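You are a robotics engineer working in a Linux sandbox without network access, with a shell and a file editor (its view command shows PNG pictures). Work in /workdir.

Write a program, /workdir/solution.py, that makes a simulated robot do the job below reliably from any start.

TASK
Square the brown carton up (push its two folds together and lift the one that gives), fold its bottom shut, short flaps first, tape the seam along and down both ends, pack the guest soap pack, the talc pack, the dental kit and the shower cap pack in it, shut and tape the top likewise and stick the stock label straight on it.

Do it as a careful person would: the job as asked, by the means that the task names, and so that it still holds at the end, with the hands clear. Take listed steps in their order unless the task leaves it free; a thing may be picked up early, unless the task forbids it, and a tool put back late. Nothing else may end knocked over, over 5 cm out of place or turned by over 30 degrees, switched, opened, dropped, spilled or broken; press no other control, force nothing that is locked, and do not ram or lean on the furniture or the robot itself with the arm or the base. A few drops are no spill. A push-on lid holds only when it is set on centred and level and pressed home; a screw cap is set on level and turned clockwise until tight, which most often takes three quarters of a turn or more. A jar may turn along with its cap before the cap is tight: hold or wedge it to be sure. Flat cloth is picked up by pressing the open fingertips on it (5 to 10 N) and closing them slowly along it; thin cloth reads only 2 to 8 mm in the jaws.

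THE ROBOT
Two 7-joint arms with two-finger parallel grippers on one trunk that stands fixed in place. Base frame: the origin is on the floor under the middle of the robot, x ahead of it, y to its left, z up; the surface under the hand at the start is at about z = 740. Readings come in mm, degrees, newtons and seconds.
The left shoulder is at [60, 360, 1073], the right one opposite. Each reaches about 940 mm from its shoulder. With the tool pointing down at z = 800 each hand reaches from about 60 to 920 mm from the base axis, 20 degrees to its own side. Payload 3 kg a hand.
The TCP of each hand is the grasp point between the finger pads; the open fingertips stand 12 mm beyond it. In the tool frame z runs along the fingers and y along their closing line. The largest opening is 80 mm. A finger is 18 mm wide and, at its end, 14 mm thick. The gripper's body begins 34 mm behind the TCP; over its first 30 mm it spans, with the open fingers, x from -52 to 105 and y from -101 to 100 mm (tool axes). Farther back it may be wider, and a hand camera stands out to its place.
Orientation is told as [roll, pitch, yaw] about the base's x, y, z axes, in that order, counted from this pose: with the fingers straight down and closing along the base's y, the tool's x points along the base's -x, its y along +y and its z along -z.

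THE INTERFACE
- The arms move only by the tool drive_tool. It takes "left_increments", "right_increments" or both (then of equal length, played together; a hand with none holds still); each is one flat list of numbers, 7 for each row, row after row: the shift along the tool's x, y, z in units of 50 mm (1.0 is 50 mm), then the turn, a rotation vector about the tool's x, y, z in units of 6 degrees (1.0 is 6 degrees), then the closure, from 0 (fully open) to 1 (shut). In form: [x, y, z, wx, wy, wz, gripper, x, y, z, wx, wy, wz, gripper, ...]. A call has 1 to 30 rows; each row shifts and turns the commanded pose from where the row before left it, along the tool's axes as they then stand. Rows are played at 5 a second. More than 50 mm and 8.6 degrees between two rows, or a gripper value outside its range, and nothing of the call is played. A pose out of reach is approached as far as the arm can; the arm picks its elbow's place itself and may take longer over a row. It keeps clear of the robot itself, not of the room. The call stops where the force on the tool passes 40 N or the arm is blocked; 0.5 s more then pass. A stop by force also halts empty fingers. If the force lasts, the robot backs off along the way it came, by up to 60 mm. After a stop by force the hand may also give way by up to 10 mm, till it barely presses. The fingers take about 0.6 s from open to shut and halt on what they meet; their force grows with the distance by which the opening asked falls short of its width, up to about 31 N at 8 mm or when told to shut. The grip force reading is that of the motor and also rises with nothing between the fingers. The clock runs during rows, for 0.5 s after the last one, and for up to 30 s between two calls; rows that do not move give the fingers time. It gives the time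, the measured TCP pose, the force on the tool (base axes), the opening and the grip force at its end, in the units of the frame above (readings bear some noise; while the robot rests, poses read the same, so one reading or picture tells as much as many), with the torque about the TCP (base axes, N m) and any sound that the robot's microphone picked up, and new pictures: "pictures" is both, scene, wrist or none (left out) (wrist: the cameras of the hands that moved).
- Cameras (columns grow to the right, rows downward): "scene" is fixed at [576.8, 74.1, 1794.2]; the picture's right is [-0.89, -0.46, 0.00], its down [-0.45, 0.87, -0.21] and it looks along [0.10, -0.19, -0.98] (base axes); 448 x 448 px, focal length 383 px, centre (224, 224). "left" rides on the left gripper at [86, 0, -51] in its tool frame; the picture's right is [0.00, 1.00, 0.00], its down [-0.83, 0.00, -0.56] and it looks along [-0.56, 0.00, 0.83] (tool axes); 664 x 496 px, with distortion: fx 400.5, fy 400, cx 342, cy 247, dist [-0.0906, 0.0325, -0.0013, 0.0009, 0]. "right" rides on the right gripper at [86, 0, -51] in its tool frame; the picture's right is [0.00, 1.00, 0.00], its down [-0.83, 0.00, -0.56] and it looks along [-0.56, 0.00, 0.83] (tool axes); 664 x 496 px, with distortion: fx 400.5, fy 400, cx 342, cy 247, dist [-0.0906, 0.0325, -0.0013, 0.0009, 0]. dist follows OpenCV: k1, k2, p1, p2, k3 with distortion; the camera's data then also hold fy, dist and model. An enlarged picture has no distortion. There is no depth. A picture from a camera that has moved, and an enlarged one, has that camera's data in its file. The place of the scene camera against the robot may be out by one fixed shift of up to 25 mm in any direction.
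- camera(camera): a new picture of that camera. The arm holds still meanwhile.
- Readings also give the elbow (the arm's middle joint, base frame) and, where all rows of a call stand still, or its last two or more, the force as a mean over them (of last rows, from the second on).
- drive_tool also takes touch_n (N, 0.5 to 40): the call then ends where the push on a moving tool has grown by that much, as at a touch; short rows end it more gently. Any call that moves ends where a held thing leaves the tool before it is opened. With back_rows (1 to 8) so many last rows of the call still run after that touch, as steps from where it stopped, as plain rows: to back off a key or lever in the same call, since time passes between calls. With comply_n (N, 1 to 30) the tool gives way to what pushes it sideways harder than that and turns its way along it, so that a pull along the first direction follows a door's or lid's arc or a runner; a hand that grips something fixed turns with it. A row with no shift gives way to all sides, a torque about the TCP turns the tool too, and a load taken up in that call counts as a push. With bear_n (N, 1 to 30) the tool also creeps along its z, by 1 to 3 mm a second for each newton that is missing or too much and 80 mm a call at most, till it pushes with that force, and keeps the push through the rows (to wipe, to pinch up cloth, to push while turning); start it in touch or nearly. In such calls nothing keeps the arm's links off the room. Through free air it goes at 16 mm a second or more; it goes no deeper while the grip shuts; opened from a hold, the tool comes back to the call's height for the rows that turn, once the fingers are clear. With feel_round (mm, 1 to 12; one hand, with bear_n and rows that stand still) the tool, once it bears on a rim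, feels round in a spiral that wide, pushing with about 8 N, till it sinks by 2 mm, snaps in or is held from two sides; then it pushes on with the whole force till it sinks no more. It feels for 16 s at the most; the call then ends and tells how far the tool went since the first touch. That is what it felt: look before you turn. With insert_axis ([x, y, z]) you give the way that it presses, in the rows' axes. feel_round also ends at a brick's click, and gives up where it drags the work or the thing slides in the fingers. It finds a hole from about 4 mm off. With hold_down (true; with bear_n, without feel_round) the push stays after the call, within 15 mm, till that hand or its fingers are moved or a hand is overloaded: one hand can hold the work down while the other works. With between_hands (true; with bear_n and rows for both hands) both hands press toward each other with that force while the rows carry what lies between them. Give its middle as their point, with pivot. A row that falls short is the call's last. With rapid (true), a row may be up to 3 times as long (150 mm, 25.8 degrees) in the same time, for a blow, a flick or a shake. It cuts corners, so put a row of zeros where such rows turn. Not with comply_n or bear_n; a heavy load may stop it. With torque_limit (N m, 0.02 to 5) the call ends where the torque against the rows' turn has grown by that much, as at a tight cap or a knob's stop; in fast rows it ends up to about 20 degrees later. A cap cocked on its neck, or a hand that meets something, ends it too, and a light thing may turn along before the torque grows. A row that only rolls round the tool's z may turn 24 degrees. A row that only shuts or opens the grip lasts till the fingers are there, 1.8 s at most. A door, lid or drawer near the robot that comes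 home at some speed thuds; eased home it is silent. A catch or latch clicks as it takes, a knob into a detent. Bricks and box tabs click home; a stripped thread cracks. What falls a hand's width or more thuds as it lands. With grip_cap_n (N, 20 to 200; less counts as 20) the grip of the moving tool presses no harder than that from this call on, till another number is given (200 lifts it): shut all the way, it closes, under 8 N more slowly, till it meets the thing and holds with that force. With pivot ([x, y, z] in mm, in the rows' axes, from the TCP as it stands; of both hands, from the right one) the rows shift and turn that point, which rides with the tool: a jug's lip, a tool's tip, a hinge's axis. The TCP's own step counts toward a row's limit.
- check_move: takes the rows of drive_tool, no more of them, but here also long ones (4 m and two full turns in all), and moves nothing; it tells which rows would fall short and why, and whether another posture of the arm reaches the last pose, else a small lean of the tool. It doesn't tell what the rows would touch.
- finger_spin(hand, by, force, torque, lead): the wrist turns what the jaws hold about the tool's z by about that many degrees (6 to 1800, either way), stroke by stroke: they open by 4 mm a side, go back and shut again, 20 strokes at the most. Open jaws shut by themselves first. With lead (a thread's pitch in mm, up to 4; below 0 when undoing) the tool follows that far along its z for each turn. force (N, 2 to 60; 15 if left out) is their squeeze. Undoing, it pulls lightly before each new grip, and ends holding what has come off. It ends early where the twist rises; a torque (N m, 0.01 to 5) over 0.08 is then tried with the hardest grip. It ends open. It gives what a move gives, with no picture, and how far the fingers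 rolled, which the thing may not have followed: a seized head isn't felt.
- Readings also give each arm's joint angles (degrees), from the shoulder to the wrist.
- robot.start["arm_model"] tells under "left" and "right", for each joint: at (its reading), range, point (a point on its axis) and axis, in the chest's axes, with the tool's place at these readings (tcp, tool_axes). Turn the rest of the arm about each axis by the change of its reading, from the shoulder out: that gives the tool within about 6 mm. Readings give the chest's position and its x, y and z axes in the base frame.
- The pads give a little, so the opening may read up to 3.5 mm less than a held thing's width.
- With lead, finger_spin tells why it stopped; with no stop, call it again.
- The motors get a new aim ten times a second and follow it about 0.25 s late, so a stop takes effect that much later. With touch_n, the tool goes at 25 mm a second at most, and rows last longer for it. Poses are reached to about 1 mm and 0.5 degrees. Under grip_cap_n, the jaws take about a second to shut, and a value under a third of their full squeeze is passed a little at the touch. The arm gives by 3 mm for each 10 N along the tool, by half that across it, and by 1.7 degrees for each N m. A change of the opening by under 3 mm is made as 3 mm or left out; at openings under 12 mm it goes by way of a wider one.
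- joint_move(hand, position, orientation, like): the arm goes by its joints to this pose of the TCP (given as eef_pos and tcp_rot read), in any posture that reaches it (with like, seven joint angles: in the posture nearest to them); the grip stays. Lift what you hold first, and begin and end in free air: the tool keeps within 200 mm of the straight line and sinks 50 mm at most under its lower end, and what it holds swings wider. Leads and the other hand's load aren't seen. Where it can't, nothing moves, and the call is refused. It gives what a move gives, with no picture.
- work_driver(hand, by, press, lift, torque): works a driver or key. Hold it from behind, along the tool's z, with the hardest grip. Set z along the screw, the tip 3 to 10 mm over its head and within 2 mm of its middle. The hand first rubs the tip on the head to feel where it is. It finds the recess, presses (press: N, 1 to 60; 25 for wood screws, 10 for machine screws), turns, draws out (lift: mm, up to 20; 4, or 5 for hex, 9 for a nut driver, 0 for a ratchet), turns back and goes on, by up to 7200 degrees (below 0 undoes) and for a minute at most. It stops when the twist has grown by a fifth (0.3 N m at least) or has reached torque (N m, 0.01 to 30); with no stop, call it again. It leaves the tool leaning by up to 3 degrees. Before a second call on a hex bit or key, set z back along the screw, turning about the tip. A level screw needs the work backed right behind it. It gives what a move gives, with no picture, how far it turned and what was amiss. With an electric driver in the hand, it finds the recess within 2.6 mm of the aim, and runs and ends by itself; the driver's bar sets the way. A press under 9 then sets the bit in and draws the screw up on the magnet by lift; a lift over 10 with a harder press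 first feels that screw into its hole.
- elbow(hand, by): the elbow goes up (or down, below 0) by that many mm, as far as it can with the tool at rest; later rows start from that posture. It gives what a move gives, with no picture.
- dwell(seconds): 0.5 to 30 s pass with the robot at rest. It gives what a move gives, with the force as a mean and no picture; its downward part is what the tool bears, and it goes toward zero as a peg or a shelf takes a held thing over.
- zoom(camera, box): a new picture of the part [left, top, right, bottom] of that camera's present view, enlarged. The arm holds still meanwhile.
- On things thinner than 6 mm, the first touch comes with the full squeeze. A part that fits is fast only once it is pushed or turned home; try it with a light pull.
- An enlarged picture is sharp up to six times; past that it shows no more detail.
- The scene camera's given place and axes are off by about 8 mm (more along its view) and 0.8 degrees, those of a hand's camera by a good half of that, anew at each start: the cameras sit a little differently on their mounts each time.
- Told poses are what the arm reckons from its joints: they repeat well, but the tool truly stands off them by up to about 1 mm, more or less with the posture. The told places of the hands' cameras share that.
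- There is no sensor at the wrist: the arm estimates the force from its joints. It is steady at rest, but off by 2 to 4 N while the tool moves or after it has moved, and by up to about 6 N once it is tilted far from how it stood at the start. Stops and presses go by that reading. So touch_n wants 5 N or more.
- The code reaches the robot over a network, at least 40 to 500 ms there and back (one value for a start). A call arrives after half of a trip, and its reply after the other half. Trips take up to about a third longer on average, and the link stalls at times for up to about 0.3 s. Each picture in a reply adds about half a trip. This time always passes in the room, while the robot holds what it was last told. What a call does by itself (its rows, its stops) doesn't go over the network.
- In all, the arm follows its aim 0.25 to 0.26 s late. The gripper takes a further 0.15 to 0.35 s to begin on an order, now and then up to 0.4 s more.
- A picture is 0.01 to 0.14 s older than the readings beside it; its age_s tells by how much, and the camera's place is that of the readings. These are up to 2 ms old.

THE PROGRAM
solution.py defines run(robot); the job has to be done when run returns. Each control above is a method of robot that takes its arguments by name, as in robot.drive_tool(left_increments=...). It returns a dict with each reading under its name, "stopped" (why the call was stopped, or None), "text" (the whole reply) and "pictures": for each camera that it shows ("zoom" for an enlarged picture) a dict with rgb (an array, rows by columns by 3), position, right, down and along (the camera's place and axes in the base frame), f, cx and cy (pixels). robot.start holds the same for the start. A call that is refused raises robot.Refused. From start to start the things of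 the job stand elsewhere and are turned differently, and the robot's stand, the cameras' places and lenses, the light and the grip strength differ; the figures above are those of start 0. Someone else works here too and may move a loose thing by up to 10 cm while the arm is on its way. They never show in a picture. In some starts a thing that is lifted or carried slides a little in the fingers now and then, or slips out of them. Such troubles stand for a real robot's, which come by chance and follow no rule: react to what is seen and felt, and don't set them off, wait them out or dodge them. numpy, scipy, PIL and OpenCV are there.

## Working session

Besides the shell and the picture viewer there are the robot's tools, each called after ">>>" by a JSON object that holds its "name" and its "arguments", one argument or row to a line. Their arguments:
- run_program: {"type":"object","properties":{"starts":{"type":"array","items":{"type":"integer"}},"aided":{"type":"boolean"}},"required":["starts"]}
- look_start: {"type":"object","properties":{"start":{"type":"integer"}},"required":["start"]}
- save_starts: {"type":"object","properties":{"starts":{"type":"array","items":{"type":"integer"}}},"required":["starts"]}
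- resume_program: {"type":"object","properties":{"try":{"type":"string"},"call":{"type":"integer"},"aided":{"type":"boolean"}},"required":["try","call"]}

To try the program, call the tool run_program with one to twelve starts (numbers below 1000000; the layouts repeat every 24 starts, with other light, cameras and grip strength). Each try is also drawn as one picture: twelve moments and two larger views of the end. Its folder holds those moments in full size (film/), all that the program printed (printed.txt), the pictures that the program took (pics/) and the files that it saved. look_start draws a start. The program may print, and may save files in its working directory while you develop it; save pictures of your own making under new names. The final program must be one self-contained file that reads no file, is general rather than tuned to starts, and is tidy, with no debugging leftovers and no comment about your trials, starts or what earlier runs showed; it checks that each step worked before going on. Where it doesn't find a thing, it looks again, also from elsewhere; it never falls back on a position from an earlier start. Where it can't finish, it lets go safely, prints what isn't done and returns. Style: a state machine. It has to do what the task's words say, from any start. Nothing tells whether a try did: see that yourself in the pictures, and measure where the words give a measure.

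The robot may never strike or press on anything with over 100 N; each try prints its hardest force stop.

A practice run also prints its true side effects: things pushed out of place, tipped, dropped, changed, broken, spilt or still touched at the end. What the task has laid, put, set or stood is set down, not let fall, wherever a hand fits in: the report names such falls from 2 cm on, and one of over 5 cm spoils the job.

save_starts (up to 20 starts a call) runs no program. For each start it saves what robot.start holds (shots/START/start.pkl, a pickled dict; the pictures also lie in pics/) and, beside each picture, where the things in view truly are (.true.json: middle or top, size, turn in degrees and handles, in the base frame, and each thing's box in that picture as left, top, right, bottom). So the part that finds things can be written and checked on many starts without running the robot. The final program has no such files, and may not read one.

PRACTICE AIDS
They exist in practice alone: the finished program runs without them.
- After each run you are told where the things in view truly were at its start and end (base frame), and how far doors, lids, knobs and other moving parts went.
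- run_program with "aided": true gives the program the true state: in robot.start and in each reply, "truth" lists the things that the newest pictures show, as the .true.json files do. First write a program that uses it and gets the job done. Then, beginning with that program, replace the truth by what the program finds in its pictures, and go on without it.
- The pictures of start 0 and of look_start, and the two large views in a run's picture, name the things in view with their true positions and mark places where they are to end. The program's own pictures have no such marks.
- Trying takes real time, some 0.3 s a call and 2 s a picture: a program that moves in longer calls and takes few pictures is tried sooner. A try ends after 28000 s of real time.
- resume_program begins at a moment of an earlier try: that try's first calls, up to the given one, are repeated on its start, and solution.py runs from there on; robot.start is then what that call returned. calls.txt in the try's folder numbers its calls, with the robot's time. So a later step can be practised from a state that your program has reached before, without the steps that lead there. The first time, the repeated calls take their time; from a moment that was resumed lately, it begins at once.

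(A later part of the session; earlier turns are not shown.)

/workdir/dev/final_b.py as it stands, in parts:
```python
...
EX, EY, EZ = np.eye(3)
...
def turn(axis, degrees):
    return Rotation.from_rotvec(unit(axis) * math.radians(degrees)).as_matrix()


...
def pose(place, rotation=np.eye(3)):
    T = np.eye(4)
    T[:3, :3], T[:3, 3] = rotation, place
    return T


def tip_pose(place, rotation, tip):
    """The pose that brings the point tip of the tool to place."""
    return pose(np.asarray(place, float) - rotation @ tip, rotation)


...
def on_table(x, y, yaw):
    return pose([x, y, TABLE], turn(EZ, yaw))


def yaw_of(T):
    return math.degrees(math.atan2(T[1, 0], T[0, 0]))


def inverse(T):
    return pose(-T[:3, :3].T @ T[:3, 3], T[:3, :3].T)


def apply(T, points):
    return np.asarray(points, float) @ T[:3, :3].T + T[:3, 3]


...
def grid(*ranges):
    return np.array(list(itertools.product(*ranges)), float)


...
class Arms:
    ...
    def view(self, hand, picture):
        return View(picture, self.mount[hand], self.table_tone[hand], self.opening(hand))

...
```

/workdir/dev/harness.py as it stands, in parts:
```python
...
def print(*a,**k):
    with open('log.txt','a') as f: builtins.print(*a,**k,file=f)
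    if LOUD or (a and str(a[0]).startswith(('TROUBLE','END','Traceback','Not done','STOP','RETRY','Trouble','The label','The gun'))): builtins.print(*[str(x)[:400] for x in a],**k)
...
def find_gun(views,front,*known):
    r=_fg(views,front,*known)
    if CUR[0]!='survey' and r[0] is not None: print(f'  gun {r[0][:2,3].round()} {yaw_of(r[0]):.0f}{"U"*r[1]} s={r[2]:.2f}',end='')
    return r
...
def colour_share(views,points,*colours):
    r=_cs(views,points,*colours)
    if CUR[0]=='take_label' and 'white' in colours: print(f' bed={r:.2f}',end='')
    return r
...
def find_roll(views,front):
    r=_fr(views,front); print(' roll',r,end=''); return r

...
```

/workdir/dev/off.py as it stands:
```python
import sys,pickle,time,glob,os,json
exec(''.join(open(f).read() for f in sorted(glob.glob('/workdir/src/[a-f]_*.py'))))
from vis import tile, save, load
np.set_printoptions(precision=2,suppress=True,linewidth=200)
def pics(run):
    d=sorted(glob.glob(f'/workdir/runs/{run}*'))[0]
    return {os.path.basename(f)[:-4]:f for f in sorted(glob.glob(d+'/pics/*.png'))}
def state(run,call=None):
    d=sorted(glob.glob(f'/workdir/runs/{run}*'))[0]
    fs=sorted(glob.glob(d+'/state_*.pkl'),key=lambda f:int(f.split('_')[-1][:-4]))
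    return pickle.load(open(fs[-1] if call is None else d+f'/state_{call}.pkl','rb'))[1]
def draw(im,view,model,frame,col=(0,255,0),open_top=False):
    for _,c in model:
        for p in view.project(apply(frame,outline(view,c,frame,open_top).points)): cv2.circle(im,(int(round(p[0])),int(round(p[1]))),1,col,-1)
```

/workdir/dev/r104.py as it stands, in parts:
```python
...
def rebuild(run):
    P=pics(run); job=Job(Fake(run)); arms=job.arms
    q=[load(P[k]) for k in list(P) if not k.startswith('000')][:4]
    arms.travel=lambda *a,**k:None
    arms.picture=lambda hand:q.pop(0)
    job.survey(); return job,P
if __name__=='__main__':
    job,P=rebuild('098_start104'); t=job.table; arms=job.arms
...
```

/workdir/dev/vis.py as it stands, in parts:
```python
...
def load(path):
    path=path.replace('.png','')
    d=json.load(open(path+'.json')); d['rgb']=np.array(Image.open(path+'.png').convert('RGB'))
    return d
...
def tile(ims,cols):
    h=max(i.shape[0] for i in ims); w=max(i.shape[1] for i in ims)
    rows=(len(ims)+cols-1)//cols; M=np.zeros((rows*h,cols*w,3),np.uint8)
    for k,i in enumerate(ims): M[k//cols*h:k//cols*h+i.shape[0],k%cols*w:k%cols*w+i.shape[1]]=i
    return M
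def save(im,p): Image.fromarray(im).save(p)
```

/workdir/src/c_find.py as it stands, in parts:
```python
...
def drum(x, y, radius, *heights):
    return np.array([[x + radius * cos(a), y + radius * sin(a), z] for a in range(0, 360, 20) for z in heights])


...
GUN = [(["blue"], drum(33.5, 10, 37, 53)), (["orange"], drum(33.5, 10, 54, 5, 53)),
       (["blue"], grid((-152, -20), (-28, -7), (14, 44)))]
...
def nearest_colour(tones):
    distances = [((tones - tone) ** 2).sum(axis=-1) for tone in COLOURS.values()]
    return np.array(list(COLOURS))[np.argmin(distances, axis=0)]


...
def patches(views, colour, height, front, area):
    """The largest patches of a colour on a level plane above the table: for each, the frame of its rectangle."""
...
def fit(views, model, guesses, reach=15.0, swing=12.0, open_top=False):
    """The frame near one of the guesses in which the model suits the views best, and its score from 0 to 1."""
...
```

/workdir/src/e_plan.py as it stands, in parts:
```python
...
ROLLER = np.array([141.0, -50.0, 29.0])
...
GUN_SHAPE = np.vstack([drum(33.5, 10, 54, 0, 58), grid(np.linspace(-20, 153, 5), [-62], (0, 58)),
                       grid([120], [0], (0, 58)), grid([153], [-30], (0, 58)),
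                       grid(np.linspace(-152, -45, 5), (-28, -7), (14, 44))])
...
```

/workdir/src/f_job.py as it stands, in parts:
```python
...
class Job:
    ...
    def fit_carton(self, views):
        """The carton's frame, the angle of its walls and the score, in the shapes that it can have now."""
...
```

View /workdir/dev/m1.png

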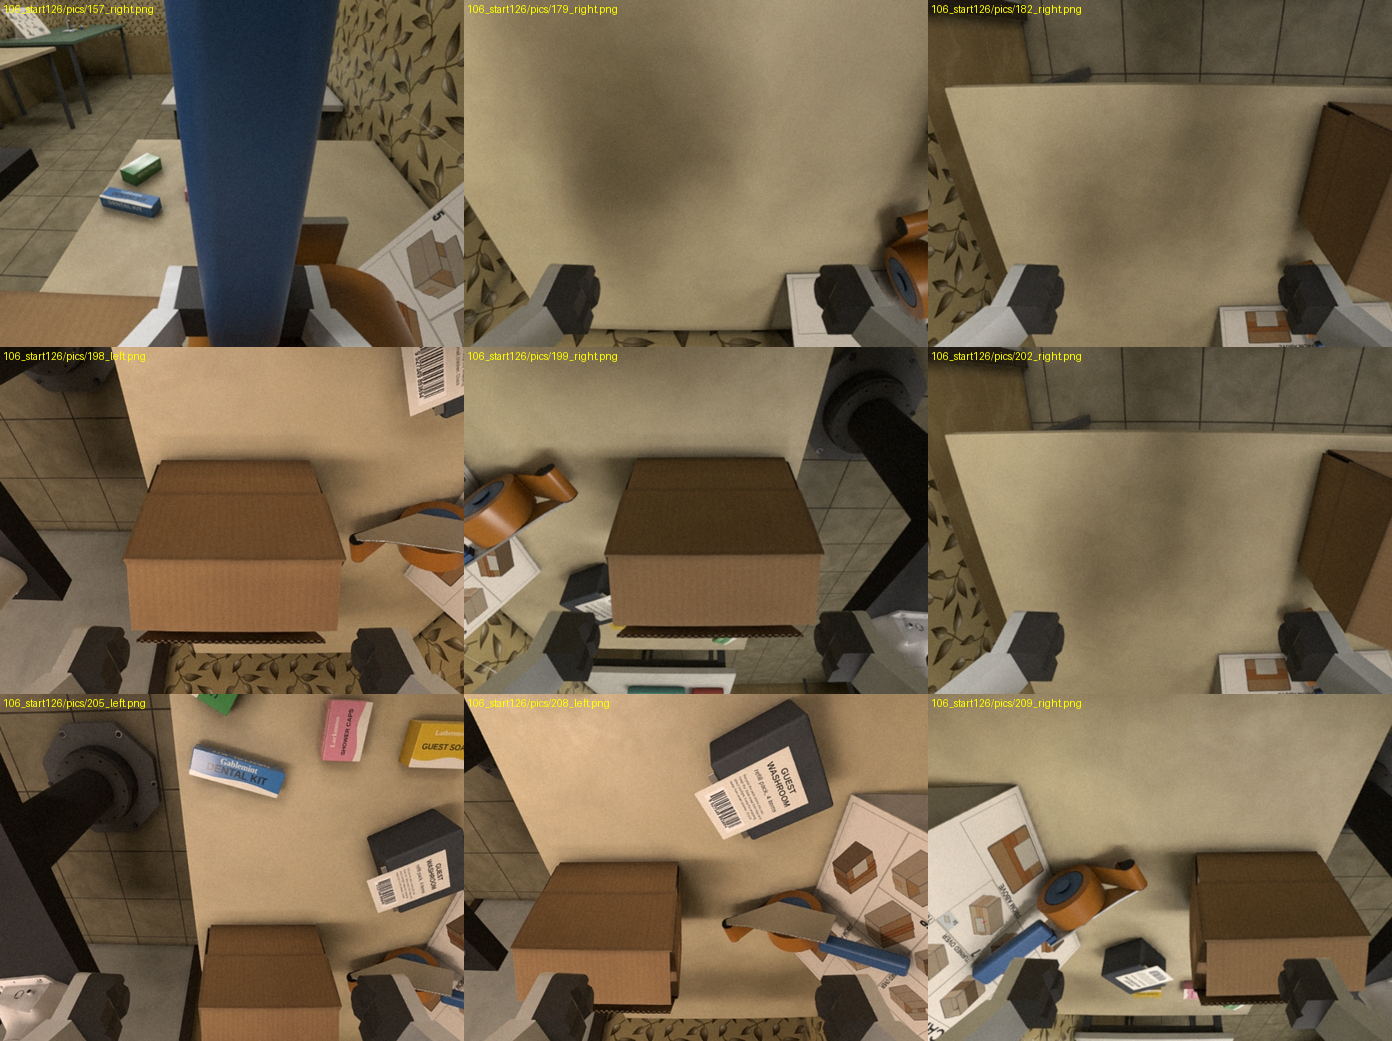

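View /workdir/dev/m2.png

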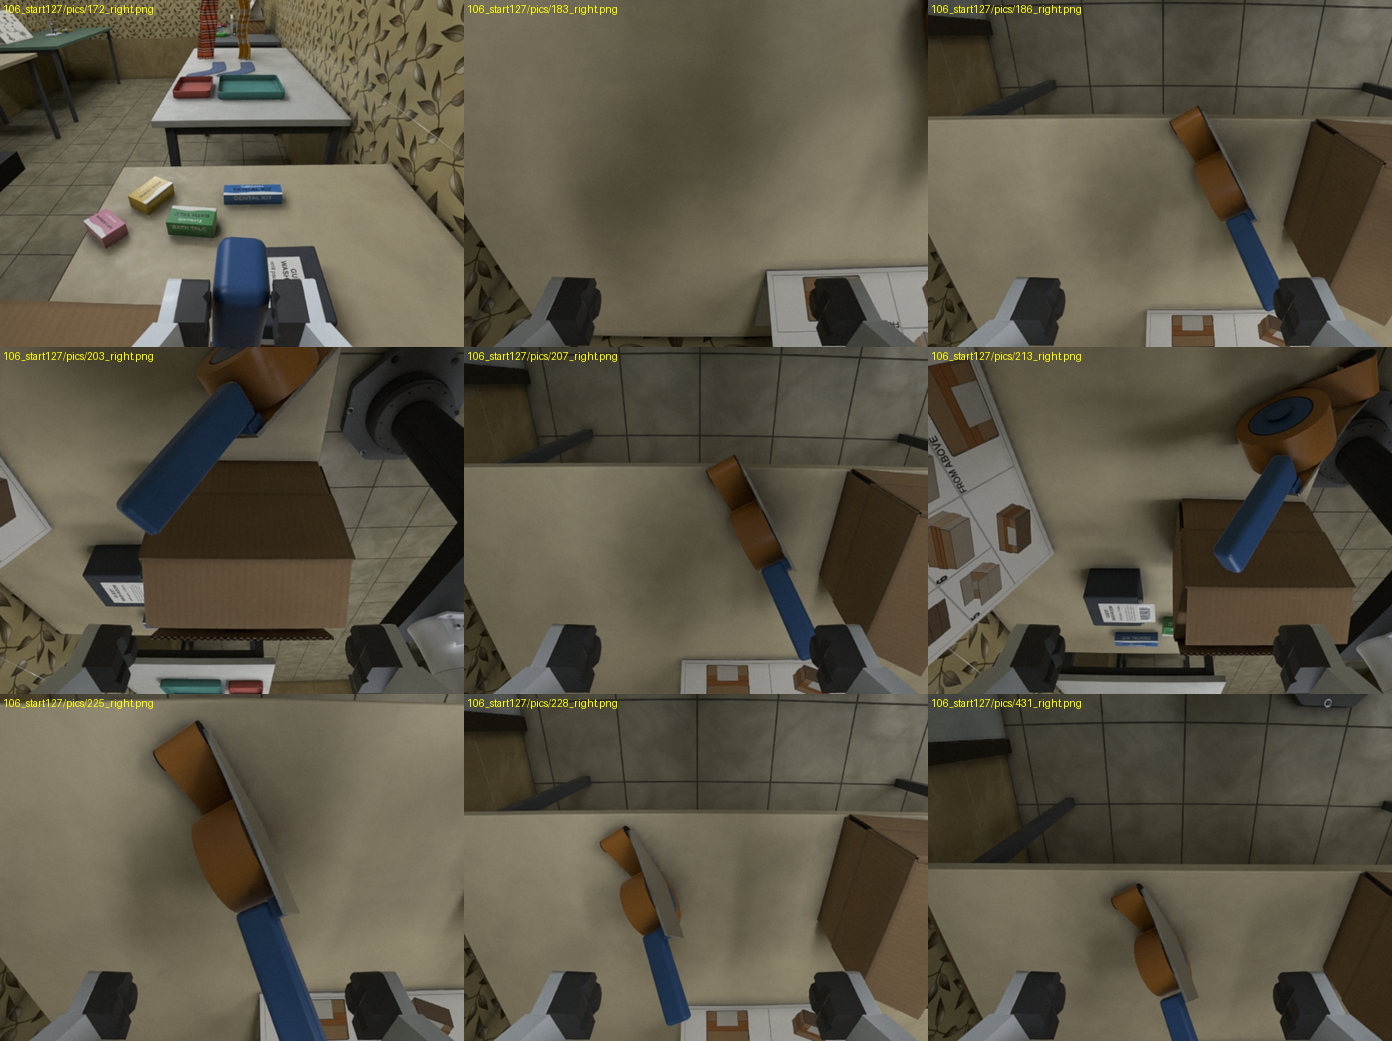

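```bash
cd /workdir/dev; cat > s1.py <<'E'
from r104 import *
from scipy.optimize import minimize
def setup(run,ks):
    job,P=rebuild(run); t=job.table; arms=job.arms
    V=lambda k:arms.view(k.split('_')[1],load(P[k]))
    job.shape='open'; job.across=False; job.carton=t.work_place; t.flat_way=[]
    views=[V(k) for k in ks]
    job.carton=job.fit_carton(views[:2])[0]
    return job,P,V,views
SETS={'106_start126':'198_left 199_right 201_left 202_right 205_left 206_right 208_left 209_right'.split(),
      '106_start127':'202_left 203_right 206_left 207_right 209_left 210_right 212_left 213_right'.split()}
if __name__=='__main__':
  ims=[]
  for run,ks in SETS.items():
    job,P,V,views=setup(run,ks); t=job.table
    print(run,'front',t.front,'carton',job.carton[:2,3],yaw_of(job.carton),'gun',t.gun[:2,3],yaw_of(t.gun),'feeder',t.feeder[:2,3])
    print(' flat fit',find_gun(views,t.front,t.gun)[1:], 'roll',find_roll(views,t.front))
    for pitch in (38,41,44,47,50):
        R=turn(EX,-90)@turn(EZ,-pitch)
        if (R@EX)[2]>0: R=turn(EX,-90)@turn(EZ,pitch)
        S=tip_pose([0,0,54],R,[33.5,10,29])
        model=[(c,apply(S,p)) for c,p in GUN[1:]]
        rolls=patches(views,'orange',60,t.front,8000)
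        hp=apply(S,grid(range(-140,-45,5),[-17.5],[29]))
        def share(f): return sum(colour_share([v],apply(f,hp),'blue') for v in views)
        t0=time.time()
        rolls=[on_table(*p[:2],0) for p in find_roll(views,t.front)]
        gs=[max((on_table(*r[:2,3],y) for y in range(0,360,5)),key=share) for r in rolls]
        f,s=fit(views,model,gs,reach=36,swing=16)
        print('  pitch',pitch,f[:2,3],yaw_of(f),round(s,3),share(f),round(time.time()-t0,1))
        if pitch==44: best=f,model
    for k in (1,3,6,7):
        im=load(P[ks[k]])['rgb'].copy(); draw(im,views[k],best[1],best[0]); ims.append(im)
  save(tile(ims,4),'m1.png') if 0 else cv2.imwrite('m1.png',cv2.resize(np.vstack([np.hstack(ims[:4]),np.hstack(ims[4:])]),None,fx=0.7,fy=0.7)[...,::-1])
E
python3 s1.py; cat ../runs/106_start130/printed.txt
```

```text
106_start126 front 469.0 carton [ 610.64 -152.35] -0.1316838898517988 gun [ 703.63 -496.68] 4.459665367785671 feeder [819.99  92.57]
 flat fit (True, np.float64(0.351040424505912)) roll [array([ 889.72, -181.55,  829.45])]
  pitch 38 [ 933.34 -170.92] -153.58913959335993 0.609 1.0 1.5
  pitch 41 [ 928.35 -172.99] -169.0925468136722 0.611 0.21052631578947367 1.8
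  pitch 44 [ 927.61 -170.13] -178.22084268446105 0.548 0.21052631578947367 1.7
  pitch 47 [ 924.63 -177.26] 143.1570358591771 0.404 0.15789473684210525 1.6
  pitch 50 [ 930.34 -174.5 ] 127.2018043430049 0.399 0.3157894736842105 1.4
106_start127 front 517.0 carton [ 637.27 -169.42] -3.0658419449258996 gun [ 735.28 -635.46] 9.83409449587753 feeder [846.24   5.26]
 flat fit (True, np.float64(0.2339226078445742)) roll [array([ 607.38, -394.7 ,  833.38])]
  pitch 38 [ 612.57 -391.79] -143.55348375601594 0.32 2.6842105263157894 1.4
  pitch 41 [ 615.69 -392.51] -145.61319517432278 0.346 2.7368421052631575 1.3
  pitch 44 [ 617.18 -392.37] -146.77055430873853 0.413 3.263157894736842 1.4
  pitch 47 [ 618.31 -391.4 ] -148.44155264519296 0.519 4.684210526315789 1.4
  pitch 50 [ 620.02 -389.96] -150.53513767633828 0.503 4.894736842105264 1.9
Trouble in tape: stopped in row 30 (right hand): the held thing left the tool; the commanded pose is now the measured one
```

View /workdir/dev/m1.png

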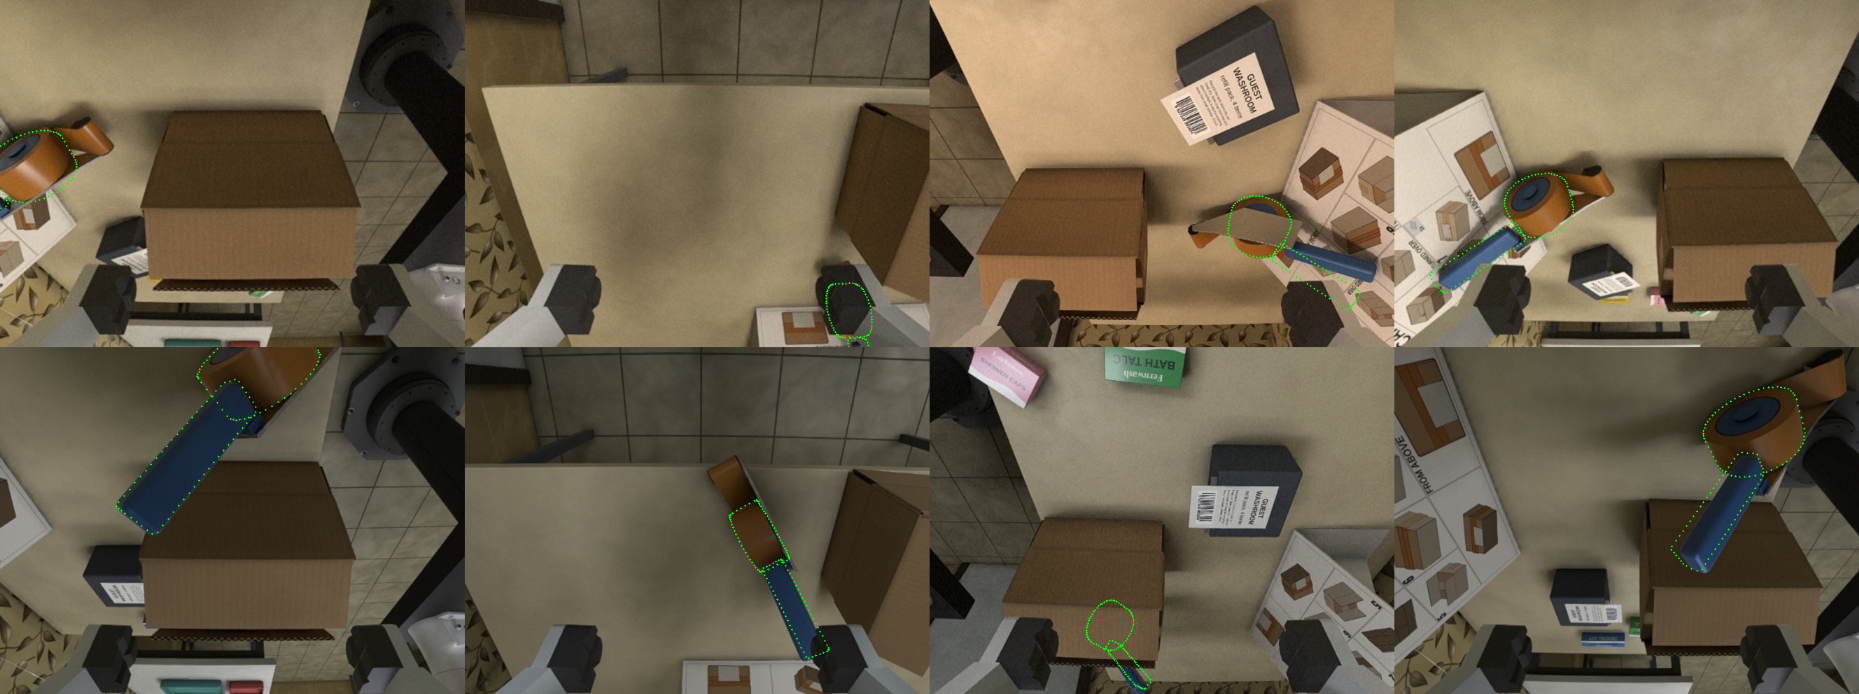

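```bash
cd /workdir/dev; cat > s2.py <<'E'
from s1 import *
MARKS = {"blue": grid(range(-148, -45, 17), (-26, -9), (16, 42)),
         "orange": np.vstack([drum(33.5, 10, 52, 7, 51), grid([70, 100, 130], [0], (7, 51)) * (1, 0, 1) + 0])}
MARKS["orange"] = drum(33.5, 10, 52, 7, 51)
HUB = np.array([33.5, 10, 29])
def find_reared_gun(views, roll, seed=0):
    chance = np.random.default_rng(seed)
    turns, places = Rotation.random(3000, chance), roll + chance.normal(0, 25, (3000, 3))
    for spread in (14, 10, 7, 5, 4, 3, 2, 0):
        shares = 0
        for (colour, marks), view in itertools.product(MARKS.items(), views):
            tones, seen = view.tones((marks - HUB) @ turns.as_matrix().transpose(0, 2, 1) + places[:, None])
            shares = shares + np.mean(seen & (nearest_colour(tones) == colour), axis=1)
        best = np.argsort(-shares)[:60].repeat(25)
        turns = turns[best] * Rotation.from_rotvec(chance.normal(0, spread, (1500, 3)), degrees=True)
        places = places[best] + chance.normal(0, spread, (1500, 3))
    return tip_pose(places[0], turns[0].as_matrix(), HUB), shares.max()
def refine(views, frame):
    swap = pose([0, 0, 0], turn((1, 1, 1), 120))
    model, frame = [(colours, corners - HUB) for colours, corners in GUN[1:]], frame @ pose(HUB)
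    for reach in (15, 15, 15, 6, 6, 6):
        model = [(colours, apply(inverse(swap), corners)) for colours, corners in model]
        frame, score = fit(views, model, [frame @ swap], reach, reach)
    return frame @ pose(-HUB), score
def tell(f): return f'hub {apply(f,HUB)} grip {apply(f,[-100,-17.5,29])} x {f[:3,0]} z {f[:3,2]} low {apply(f,GUN_SHAPE)[:,2].min()-740:.0f}'
if __name__=='__main__':
  ims=[]
  for run,ks in SETS.items():
    job,P,V,views=setup(run,ks); t=job.table
    roll,=find_roll(views,t.front)
    for seed in range(4):
        t0=time.time(); f,s=find_reared_gun(views,roll-20*EZ,seed); print(run,tell(f),round(s,2),round(time.time()-t0,1))
        good=[v for v in views if colour_share([v],apply(f,MARKS['blue']),'blue')>0.3]
        g,s=refine(good,f); print('     refined',tell(g),round(s,2),len(good),round(time.time()-t0,1))
    for k in (1,3,6,7):
        im=load(P[ks[k]])['rgb'].copy(); draw(im,views[k],GUN[1:],g); draw(im,views[k],[(0,drum(141,-50,12,0,58))],g,(255,0,0)); ims.append(im)
  cv2.imwrite('m1.png',cv2.resize(np.vstack([np.hstack(ims[:4]),np.hstack(ims[4:])]),None,fx=0.7,fy=0.7)[...,::-1])
E
python3 s2.py
```

```text
106_start126 hub [ 918.71 -167.34  797.43] grip [1016.73 -139.41  887.93] x [-0.78 -0.34 -0.53] z [ 0.59 -0.69 -0.43] low -4 3.83 2.8
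     refined hub [ 925.76 -155.36  806.96] grip [1025.85 -131.66  896.4 ] x [-0.79 -0.31 -0.52] z [ 0.57 -0.68 -0.46] low 6 0.66 2 3.3
106_start126 hub [ 922.87 -166.1   798.28] grip [1018.71 -139.3   891.42] x [-0.76 -0.34 -0.55] z [ 0.6  -0.67 -0.43] low -3 3.85 2.7
     refined hub [ 920.95 -154.86  805.71] grip [1025.3  -138.    891.76] x [-0.8  -0.29 -0.52] z [ 0.59 -0.53 -0.61] low 6 0.67 2 3.2
106_start126 hub [ 917.3  -163.63  796.22] grip [1017.21 -138.41  885.45] x [-0.8  -0.31 -0.51] z [ 0.55 -0.73 -0.41] low -5 3.84 2.3
     refined hub [ 923.23 -161.09  802.79] grip [1025.75 -137.2   889.38] x [-0.82 -0.3  -0.49] z [ 0.51 -0.77 -0.39] low 2 0.62 2 2.7
106_start126 hub [ 920.2  -165.89  793.59] grip [1015.97 -138.19  886.54] x [-0.77 -0.33 -0.54] z [ 0.58 -0.72 -0.38] low -7 3.87 2.0
     refined hub [ 924.87 -154.71  807.86] grip [1025.96 -131.16  896.21] x [-0.79 -0.32 -0.52] z [ 0.58 -0.65 -0.49] low 7 0.67 2 2.4
106_start127 hub [ 614.27 -390.29  782.66] grip [ 672.2  -358.28  901.81] x [-0.56 -0.33 -0.76] z [ 0.54 -0.84 -0.04] low -23 6.21 3.0
     refined hub [ 617.73 -391.75  796.96] grip [ 677.84 -355.74  913.87] x [-0.58 -0.34 -0.74] z [ 0.49 -0.87  0.02] low -4 0.59 6 4.9
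106_start127 hub [ 610.   -392.39  783.9 ] grip [ 670.86 -360.41  901.6 ] x [-0.58 -0.32 -0.74] z [ 0.52 -0.86 -0.03] low -19 6.09 2.4
     refined hub [ 617.69 -392.44  797.23] grip [ 677.62 -355.84  914.05] x [-0.58 -0.35 -0.74] z [ 0.49 -0.87  0.02] low -4 0.66 5 3.4
106_start127 hub [ 616.29 -383.36  777.99] grip [ 672.35 -360.29  900.07] x [-0.56 -0.25 -0.79] z [ 0.47 -0.88 -0.05] low -33 6.04 1.9
     refined hub [ 617.28 -392.29  796.85] grip [ 677.52 -355.64  913.49] x [-0.59 -0.35 -0.73] z [ 0.49 -0.87  0.02] low -4 0.67 5 3.0
106_start127 hub [ 615.51 -386.04  783.85] grip [ 674.07 -358.42  903.79] x [-0.57 -0.29 -0.77] z [ 0.49 -0.87 -0.04] low -23 6.13 1.9
     refined hub [ 617.42 -392.76  797.37] grip [ 677.85 -355.69  913.78] x [-0.59 -0.35 -0.73] z [ 0.48 -0.88  0.03] low -4 0.67 5 3.8
```

View /workdir/dev/m1.png

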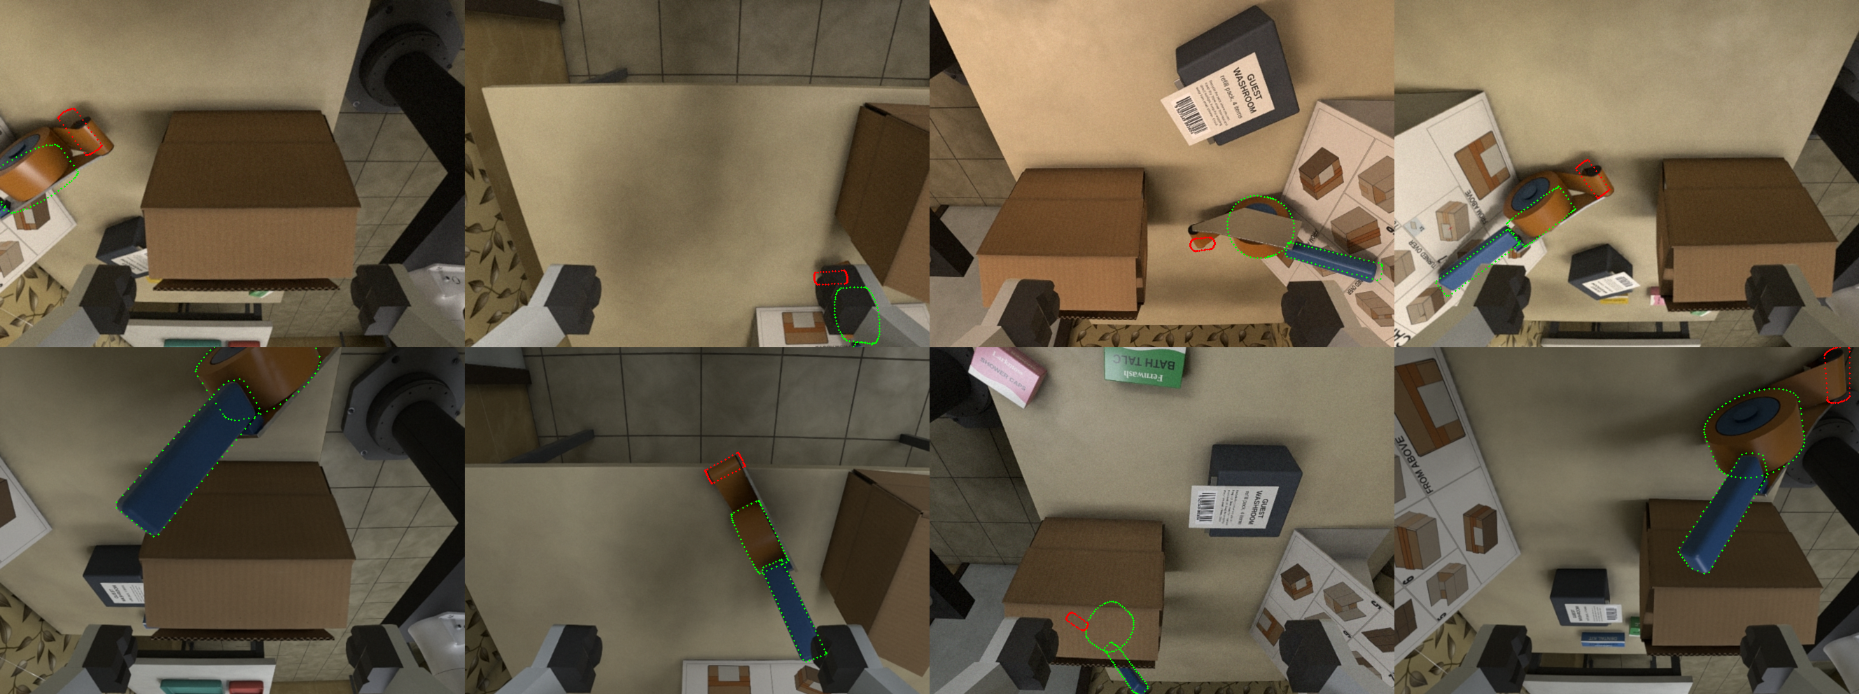

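```bash
cd /workdir/dev; cat > s2.py <<'E'
from s1 import *
HUB = np.array([33.5, 10, 29])
MARKS = [("blue", grid(range(-148, -45, 17), (-26, -9), (16, 42))), ("blue", drum(33.5, 10, 30, 53)),
         ("orange", drum(33.5, 10, 52, 7, 51)), ("orange", grid((136, 146), (-54, -46), (8, 22, 36, 50)))]
def find_reared_gun(views, roll, seed=0):
    chance = np.random.default_rng(seed)
    turns, places = Rotation.random(3000, chance), roll + chance.normal(0, 25, (3000, 3))
    for spread in (14, 12, 10, 8, 6, 5, 4, 3, 2, 0):
        shares = 0
        for (colour, marks), view in itertools.product(MARKS, views):
            tones, seen = view.tones((marks - HUB) @ turns.as_matrix().transpose(0, 2, 1) + places[:, None])
            shares = shares + np.mean(seen & (nearest_colour(tones) == colour), axis=1)
        best = np.argsort(-shares)[:60].repeat(25)
        turns = turns[best] * Rotation.from_rotvec(chance.normal(0, spread, (1500, 3)), degrees=True)
        places = places[best] + chance.normal(0, spread, (1500, 3))
    return tip_pose(places[0], turns[0].as_matrix(), HUB), shares.max()
M=GUN+[(["orange","dark"],drum(141,-50,12,4,54))]
def refine(views, frame):
    swap = pose([0, 0, 0], turn((1, 1, 1), 120))
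    model, frame = [(colours, corners - HUB) for colours, corners in M], frame @ pose(HUB)
    for reach in (12, 12, 12, 6, 6, 6):
        model = [(colours, apply(inverse(swap), corners)) for colours, corners in model]
        frame, score = fit(views, model, [frame @ swap], reach, reach)
    return frame @ pose(-HUB), score
def tell(f): return f'hub {apply(f,HUB).round()} grip {apply(f,[-100,-17.5,29]).round()} roller {apply(f,ROLLER).round()} x {f[:3,0]} z {f[:3,2]} low {apply(f,GUN_SHAPE)[:,2].min()-740:.0f}'
if __name__=='__main__':
  ims=[]
  for run,ks in SETS.items():
    job,P,V,views=setup(run,ks); t=job.table
    roll,=find_roll(views,t.front)
    for seed in range(4):
        t0=time.time(); f,s=find_reared_gun(views,roll-20*EZ,seed); print(run[-3:],tell(f),round(s,2),round(time.time()-t0,1))
        good=[v for v in views if colour_share([v],apply(f,MARKS[2][1]),'orange')>0.3]
        g,s=refine(good,f); print('  r',tell(g),round(s,2),len(good),round(time.time()-t0,1))
    for k in (0,1,6,7):
        im=load(P[ks[k]])['rgb'].copy(); draw(im,views[k],M,g); ims.append(im)
  cv2.imwrite('m1.png',cv2.resize(np.vstack([np.hstack(ims[:4]),np.hstack(ims[4:])]),None,fx=0.7,fy=0.7)[...,::-1])
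E
python3 s2.py
```

```text
126 hub [ 925. -159.  800.] grip [1039. -161.  875.] roller [ 819. -220.  790.] x [-0.89 -0.14 -0.43] z [ 0.42 -0.63 -0.65] low 0 7.48 4.9
  r hub [ 928. -157.  803.] grip [1041. -161.  879.] roller [ 822. -218.  791.] x [-0.89 -0.13 -0.44] z [ 0.43 -0.6  -0.67] low 4 0.52 4 7.3
126 hub [ 924. -159.  799.] grip [1032. -150.  882.] roller [ 820. -224.  788.] x [-0.85 -0.21 -0.48] z [ 0.48 -0.68 -0.55] low -2 7.51 5.1
  r hub [ 923. -154.  805.] grip [1033. -150.  885.] roller [ 820. -220.  791.] x [-0.86 -0.19 -0.47] z [ 0.48 -0.62 -0.62] low 5 0.54 5 8.3
126 hub [ 925. -156.  798.] grip [1031. -147.  883.] roller [ 819. -218.  788.] x [-0.85 -0.2  -0.49] z [ 0.47 -0.72 -0.51] low -3 7.45 5.3
  r hub [ 923. -154.  804.] grip [1032. -149.  886.] roller [ 819. -219.  791.] x [-0.86 -0.19 -0.48] z [ 0.48 -0.64 -0.6 ] low 4 0.52 4 7.8
126 hub [ 927. -160.  800.] grip [1038. -160.  879.] roller [ 821. -221.  788.] x [-0.87 -0.15 -0.46] z [ 0.44 -0.64 -0.63] low 0 7.48 4.9
  r hub [ 928. -157.  803.] grip [1041. -160.  879.] roller [ 822. -218.  791.] x [-0.88 -0.14 -0.45] z [ 0.43 -0.62 -0.66] low 3 0.52 4 7.6
127 hub [ 666. -371.  865.] grip [ 742. -257.  865.] roller [ 575. -422.  800.] x [-0.64 -0.75 -0.17] z [-0.67  0.44  0.59] low 31 8.41 4.2
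  r hub [ 719. -312.  777.] grip [ 837. -245.  769.] roller [ 600. -294.  752.] x [-0.95 -0.32 -0.02] z [-0.14  0.37  0.92] low -20 0.0 0 4.2
127 hub [ 604. -371.  787.] grip [ 667. -363.  908.] roller [ 599. -311.  680.] x [-0.36  0.11 -0.93] z [-0.75  0.56  0.35] low -83 8.18 3.9
  r hub [ 599. -381.  798.] grip [ 669. -362.  914.] roller [ 587. -328.  688.] x [-0.41  0.03 -0.91] z [-0.74  0.58  0.36] low -76 0.38 4 5.6
127 hub [ 669. -372.  863.] grip [ 745. -258.  863.] roller [ 575. -422.  801.] x [-0.65 -0.75 -0.15] z [-0.65  0.43  0.63] low 32 8.43 3.9
  r hub [ 718. -311.  775.] grip [ 837. -245.  763.] roller [ 598. -293.  754.] x [-0.95 -0.32  0.01] z [-0.1   0.35  0.93] low -19 0.0 0 3.9
127 hub [ 666. -373.  865.] grip [ 746. -263.  866.] roller [ 574. -421.  799.] x [-0.67 -0.72 -0.17] z [-0.66  0.47  0.58] low 31 8.38 3.9
  r hub [ 722. -317.  778.] grip [ 843. -255.  770.] roller [ 604. -294.  751.] x [-0.96 -0.28 -0.03] z [-0.14  0.37  0.92] low -21 0.0 0 3.9
```

View /workdir/dev/m1.png

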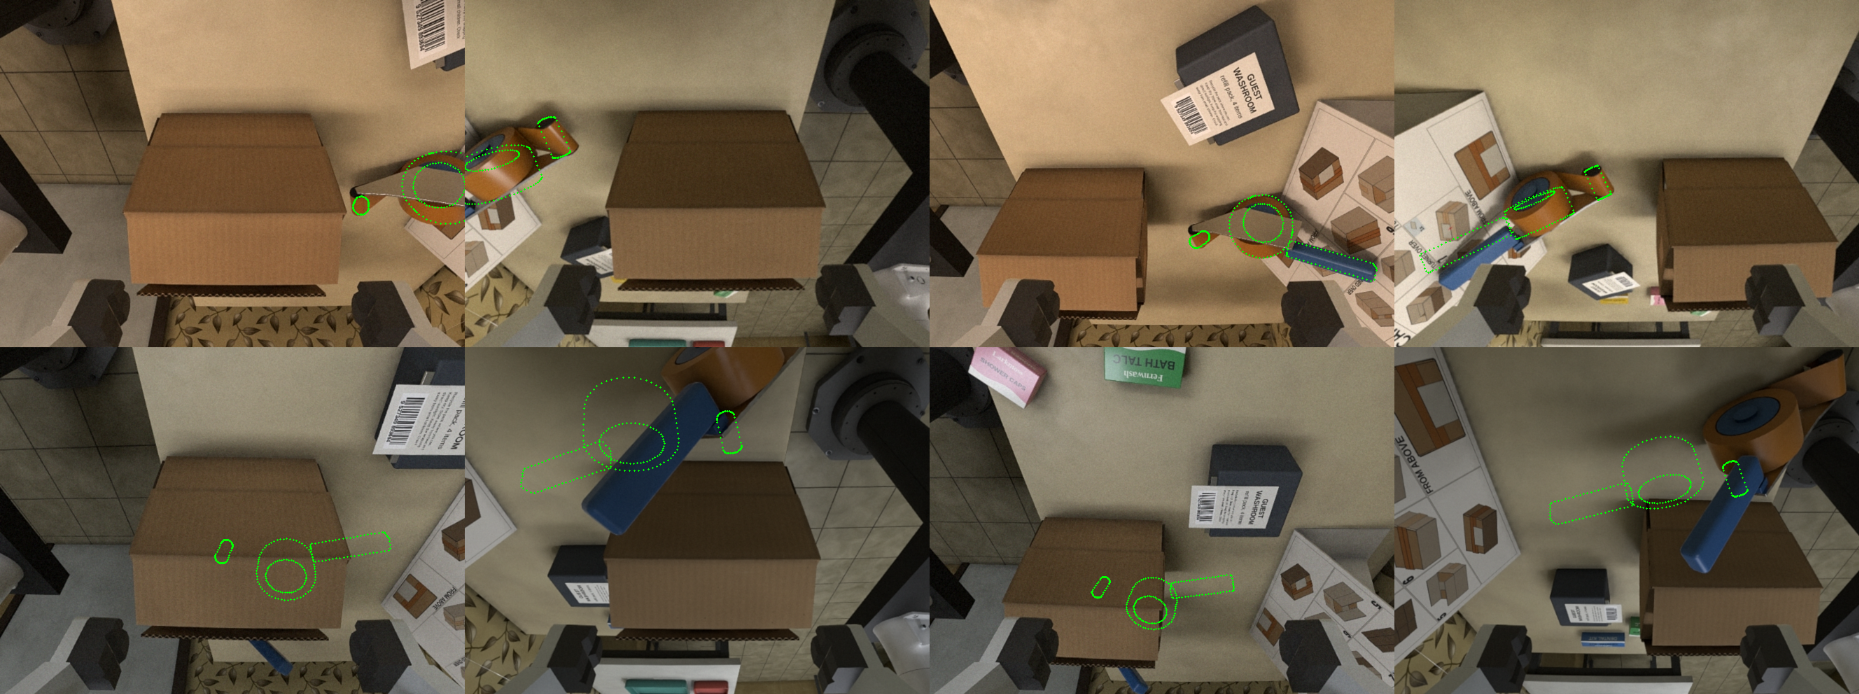

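```bash
cd /workdir/dev; cat > s2.py <<'E'
from s1 import *
HUB = np.array([33.5, 10, 29])
def on_edge(pitch):
    return tip_pose(54 * EZ, turn(EX, -90) @ turn(EZ, pitch), HUB)
def find_standing_gun(views, roll):
    marks = {"blue": grid(range(-148, -45, 17), (-24, -11), (19, 39)), "orange": drum(33.5, 10, 48, 9, 49)[::3]}
    views = [view for view in views if colour_share([view], roll + grid(*[range(-60, 61, 10)] * 3), "orange") > 0.05]
    frames = np.array([on_table(*roll[:2] + (x, y), yaw)
                       for x, y, yaw in grid(range(-48, 49, 16), range(-48, 49, 16), range(0, 360, 10))])
    found = []
    for stance in map(on_edge, range(20, 54, 4)):
        shares = np.zeros(len(frames))
        for (colour, points), view in itertools.product(marks.items(), views):
            tones, seen = view.tones(apply(stance, points) @ frames[:, :3, :3].transpose(0, 2, 1) + frames[:, None, :3, 3])
            shares += np.mean(seen & (nearest_colour(tones) == colour), axis=1)
        frame, score = fit(views, [(colours, apply(stance, corners)) for colours, corners in GUN[1:]], [frames[shares.argmax()]], 18, 10)
        found.append((frame @ stance, score, shares.max()/len(views),len(views)))
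    print('   ',' '.join(f'{f[1]:.2f}/{f[2]:.2f}' for f in found),len(views))
    return max(found, key=lambda option: option[1])[:2]
def tell(f): return f'hub {apply(f,HUB).round()} grip {apply(f,[-100,-17.5,29]).round()} roller {apply(f,ROLLER).round()} x {f[:3,0]} z {f[:3,2]} low {apply(f,GUN_SHAPE)[:,2].min()-740:.0f}'
M=GUN+[(["orange","dark"],drum(141,-50,12,4,54))]
def groups(P):
    ks=[k for k in P if int(k[:3])>170]; out=[]; i=0
    while i+8<=len(ks):
        if [k[4] for k in ks[i:i+8]]==list('lrlrlrlr') and (i+8==len(ks) or ks[i+8][4]=='r'): out.append(ks[i:i+8]); i+=8
        else: i+=1
    return out
if __name__=='__main__':
  ims=[]
  for run,ks in list(SETS.items())+[('098_start104','219_left 220_right 223_left 224_right 226_left 227_right 229_left 230_right'.split())]:
    job,P,V,views=setup(run,ks); t=job.table
    G=groups(P)
    for n,ks in enumerate([G[0],G[-1]]):
        views=[V(k) for k in ks]; R=find_roll(views,t.front); print(run,ks[0],R,find_gun(views,t.front)[1:])
        if not R: continue
        t0=time.time(); g,s=find_standing_gun(views,R[0]); print('   ',tell(g),round(s,2),round(time.time()-t0,1))
        for k in (6,7):
            im=load(P[ks[k]])['rgb'].copy(); draw(im,views[k],M,g); ims.append(im)
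  ims+=[ims[0]*0]*(12-len(ims))
  cv2.imwrite('m1.png',cv2.resize(np.vstack([np.hstack(ims[i:i+4]) for i in (0,4,8)]),None,fx=0.6,fy=0.6)[...,::-1])
E
python3 s2.py
```

```text
106_start126 198_left [array([ 889.72, -181.55,  829.45])] (True, np.float64(0.351040424505912))
    0.27/0.68 0.52/0.76 0.58/0.75 0.66/0.71 0.66/0.69 0.53/0.73 0.45/0.73 0.51/0.61 0.43/0.57 4
    hub [ 932. -175.  794.] grip [1023. -137.  888.] roller [ 818. -221.  788.] x [-0.78 -0.32 -0.53] z [ 0.38 -0.93  0.  ] low 0 0.66 1.8
106_start126 392_left [array([ 846.01, -265.01,  791.18])] (False, 0.0)
    0.33/0.44 0.33/0.45 0.35/0.47 0.31/0.45 0.55/0.44 0.58/0.43 0.31/0.40 0.61/0.39 0.26/0.39 6
    hub [ 927. -226.  794.] grip [ 992. -205.  912.] roller [ 816. -262.  754.] x [-0.64 -0.21 -0.74] z [ 0.31 -0.95  0.  ] low -8 0.61 4.6
106_start127 202_left [array([ 607.38, -394.7 ,  833.38])] (True, np.float64(0.2339226078445742))
    0.36/1.08 0.35/1.10 0.41/1.17 0.43/1.19 0.47/1.22 0.53/1.30 0.64/1.41 0.75/1.38 0.60/1.27 4
    hub [ 619. -391.  794.] grip [ 678. -356.  912.] roller [ 520. -452.  754.] x [-0.57 -0.35 -0.74] z [ 0.52 -0.85  0.  ] low -8 0.75 3.0
106_start127 396_left [array([1015.29, -414.71,  808.57])] (True, np.float64(0.2841274913457328))
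    0.27/0.36 0.34/0.25 0.30/0.25 0.34/0.25 0.35/0.25 0.43/0.25 0.22/0.25 0.12/0.25 0.14/0.25 2
    hub [1034. -439.  794.] grip [1118. -427.  901.] roller [ 915. -457.  771.] x [-0.76 -0.11 -0.64] z [ 0.15 -0.99  0.  ] low 1 0.43 1.6
098_start104 219_left [array([ 921.62, -272.92,  789.26])] (True, np.float64(0.6763966544627906))
    0.27/0.46 0.28/0.44 0.30/0.41 0.27/0.41 0.26/0.40 0.24/0.41 0.25/0.40 0.26/0.40 0.21/0.39 6
    hub [ 927. -247.  794.] grip [ 869. -160.  881.] roller [ 995. -350.  797.] x [ 0.49 -0.74 -0.47] z [0.83 0.55 0.  ] low 0 0.3 4.2
098_start104 338_left [array([ 925.02, -219.01,  793.37])] (True, np.float64(0.6809503902241608))
    0.28/0.45 0.25/0.44 0.21/0.39 0.29/0.38 0.28/0.39 0.28/0.39 0.27/0.38 0.30/0.38 0.29/0.37 6
    hub [ 927. -207.  794.] grip [ 931. -138.  912.] roller [ 921. -323.  754.] x [-0.04 -0.67 -0.74] z [ 1.   -0.05  0.  ] low -8 0.3 4.5
```

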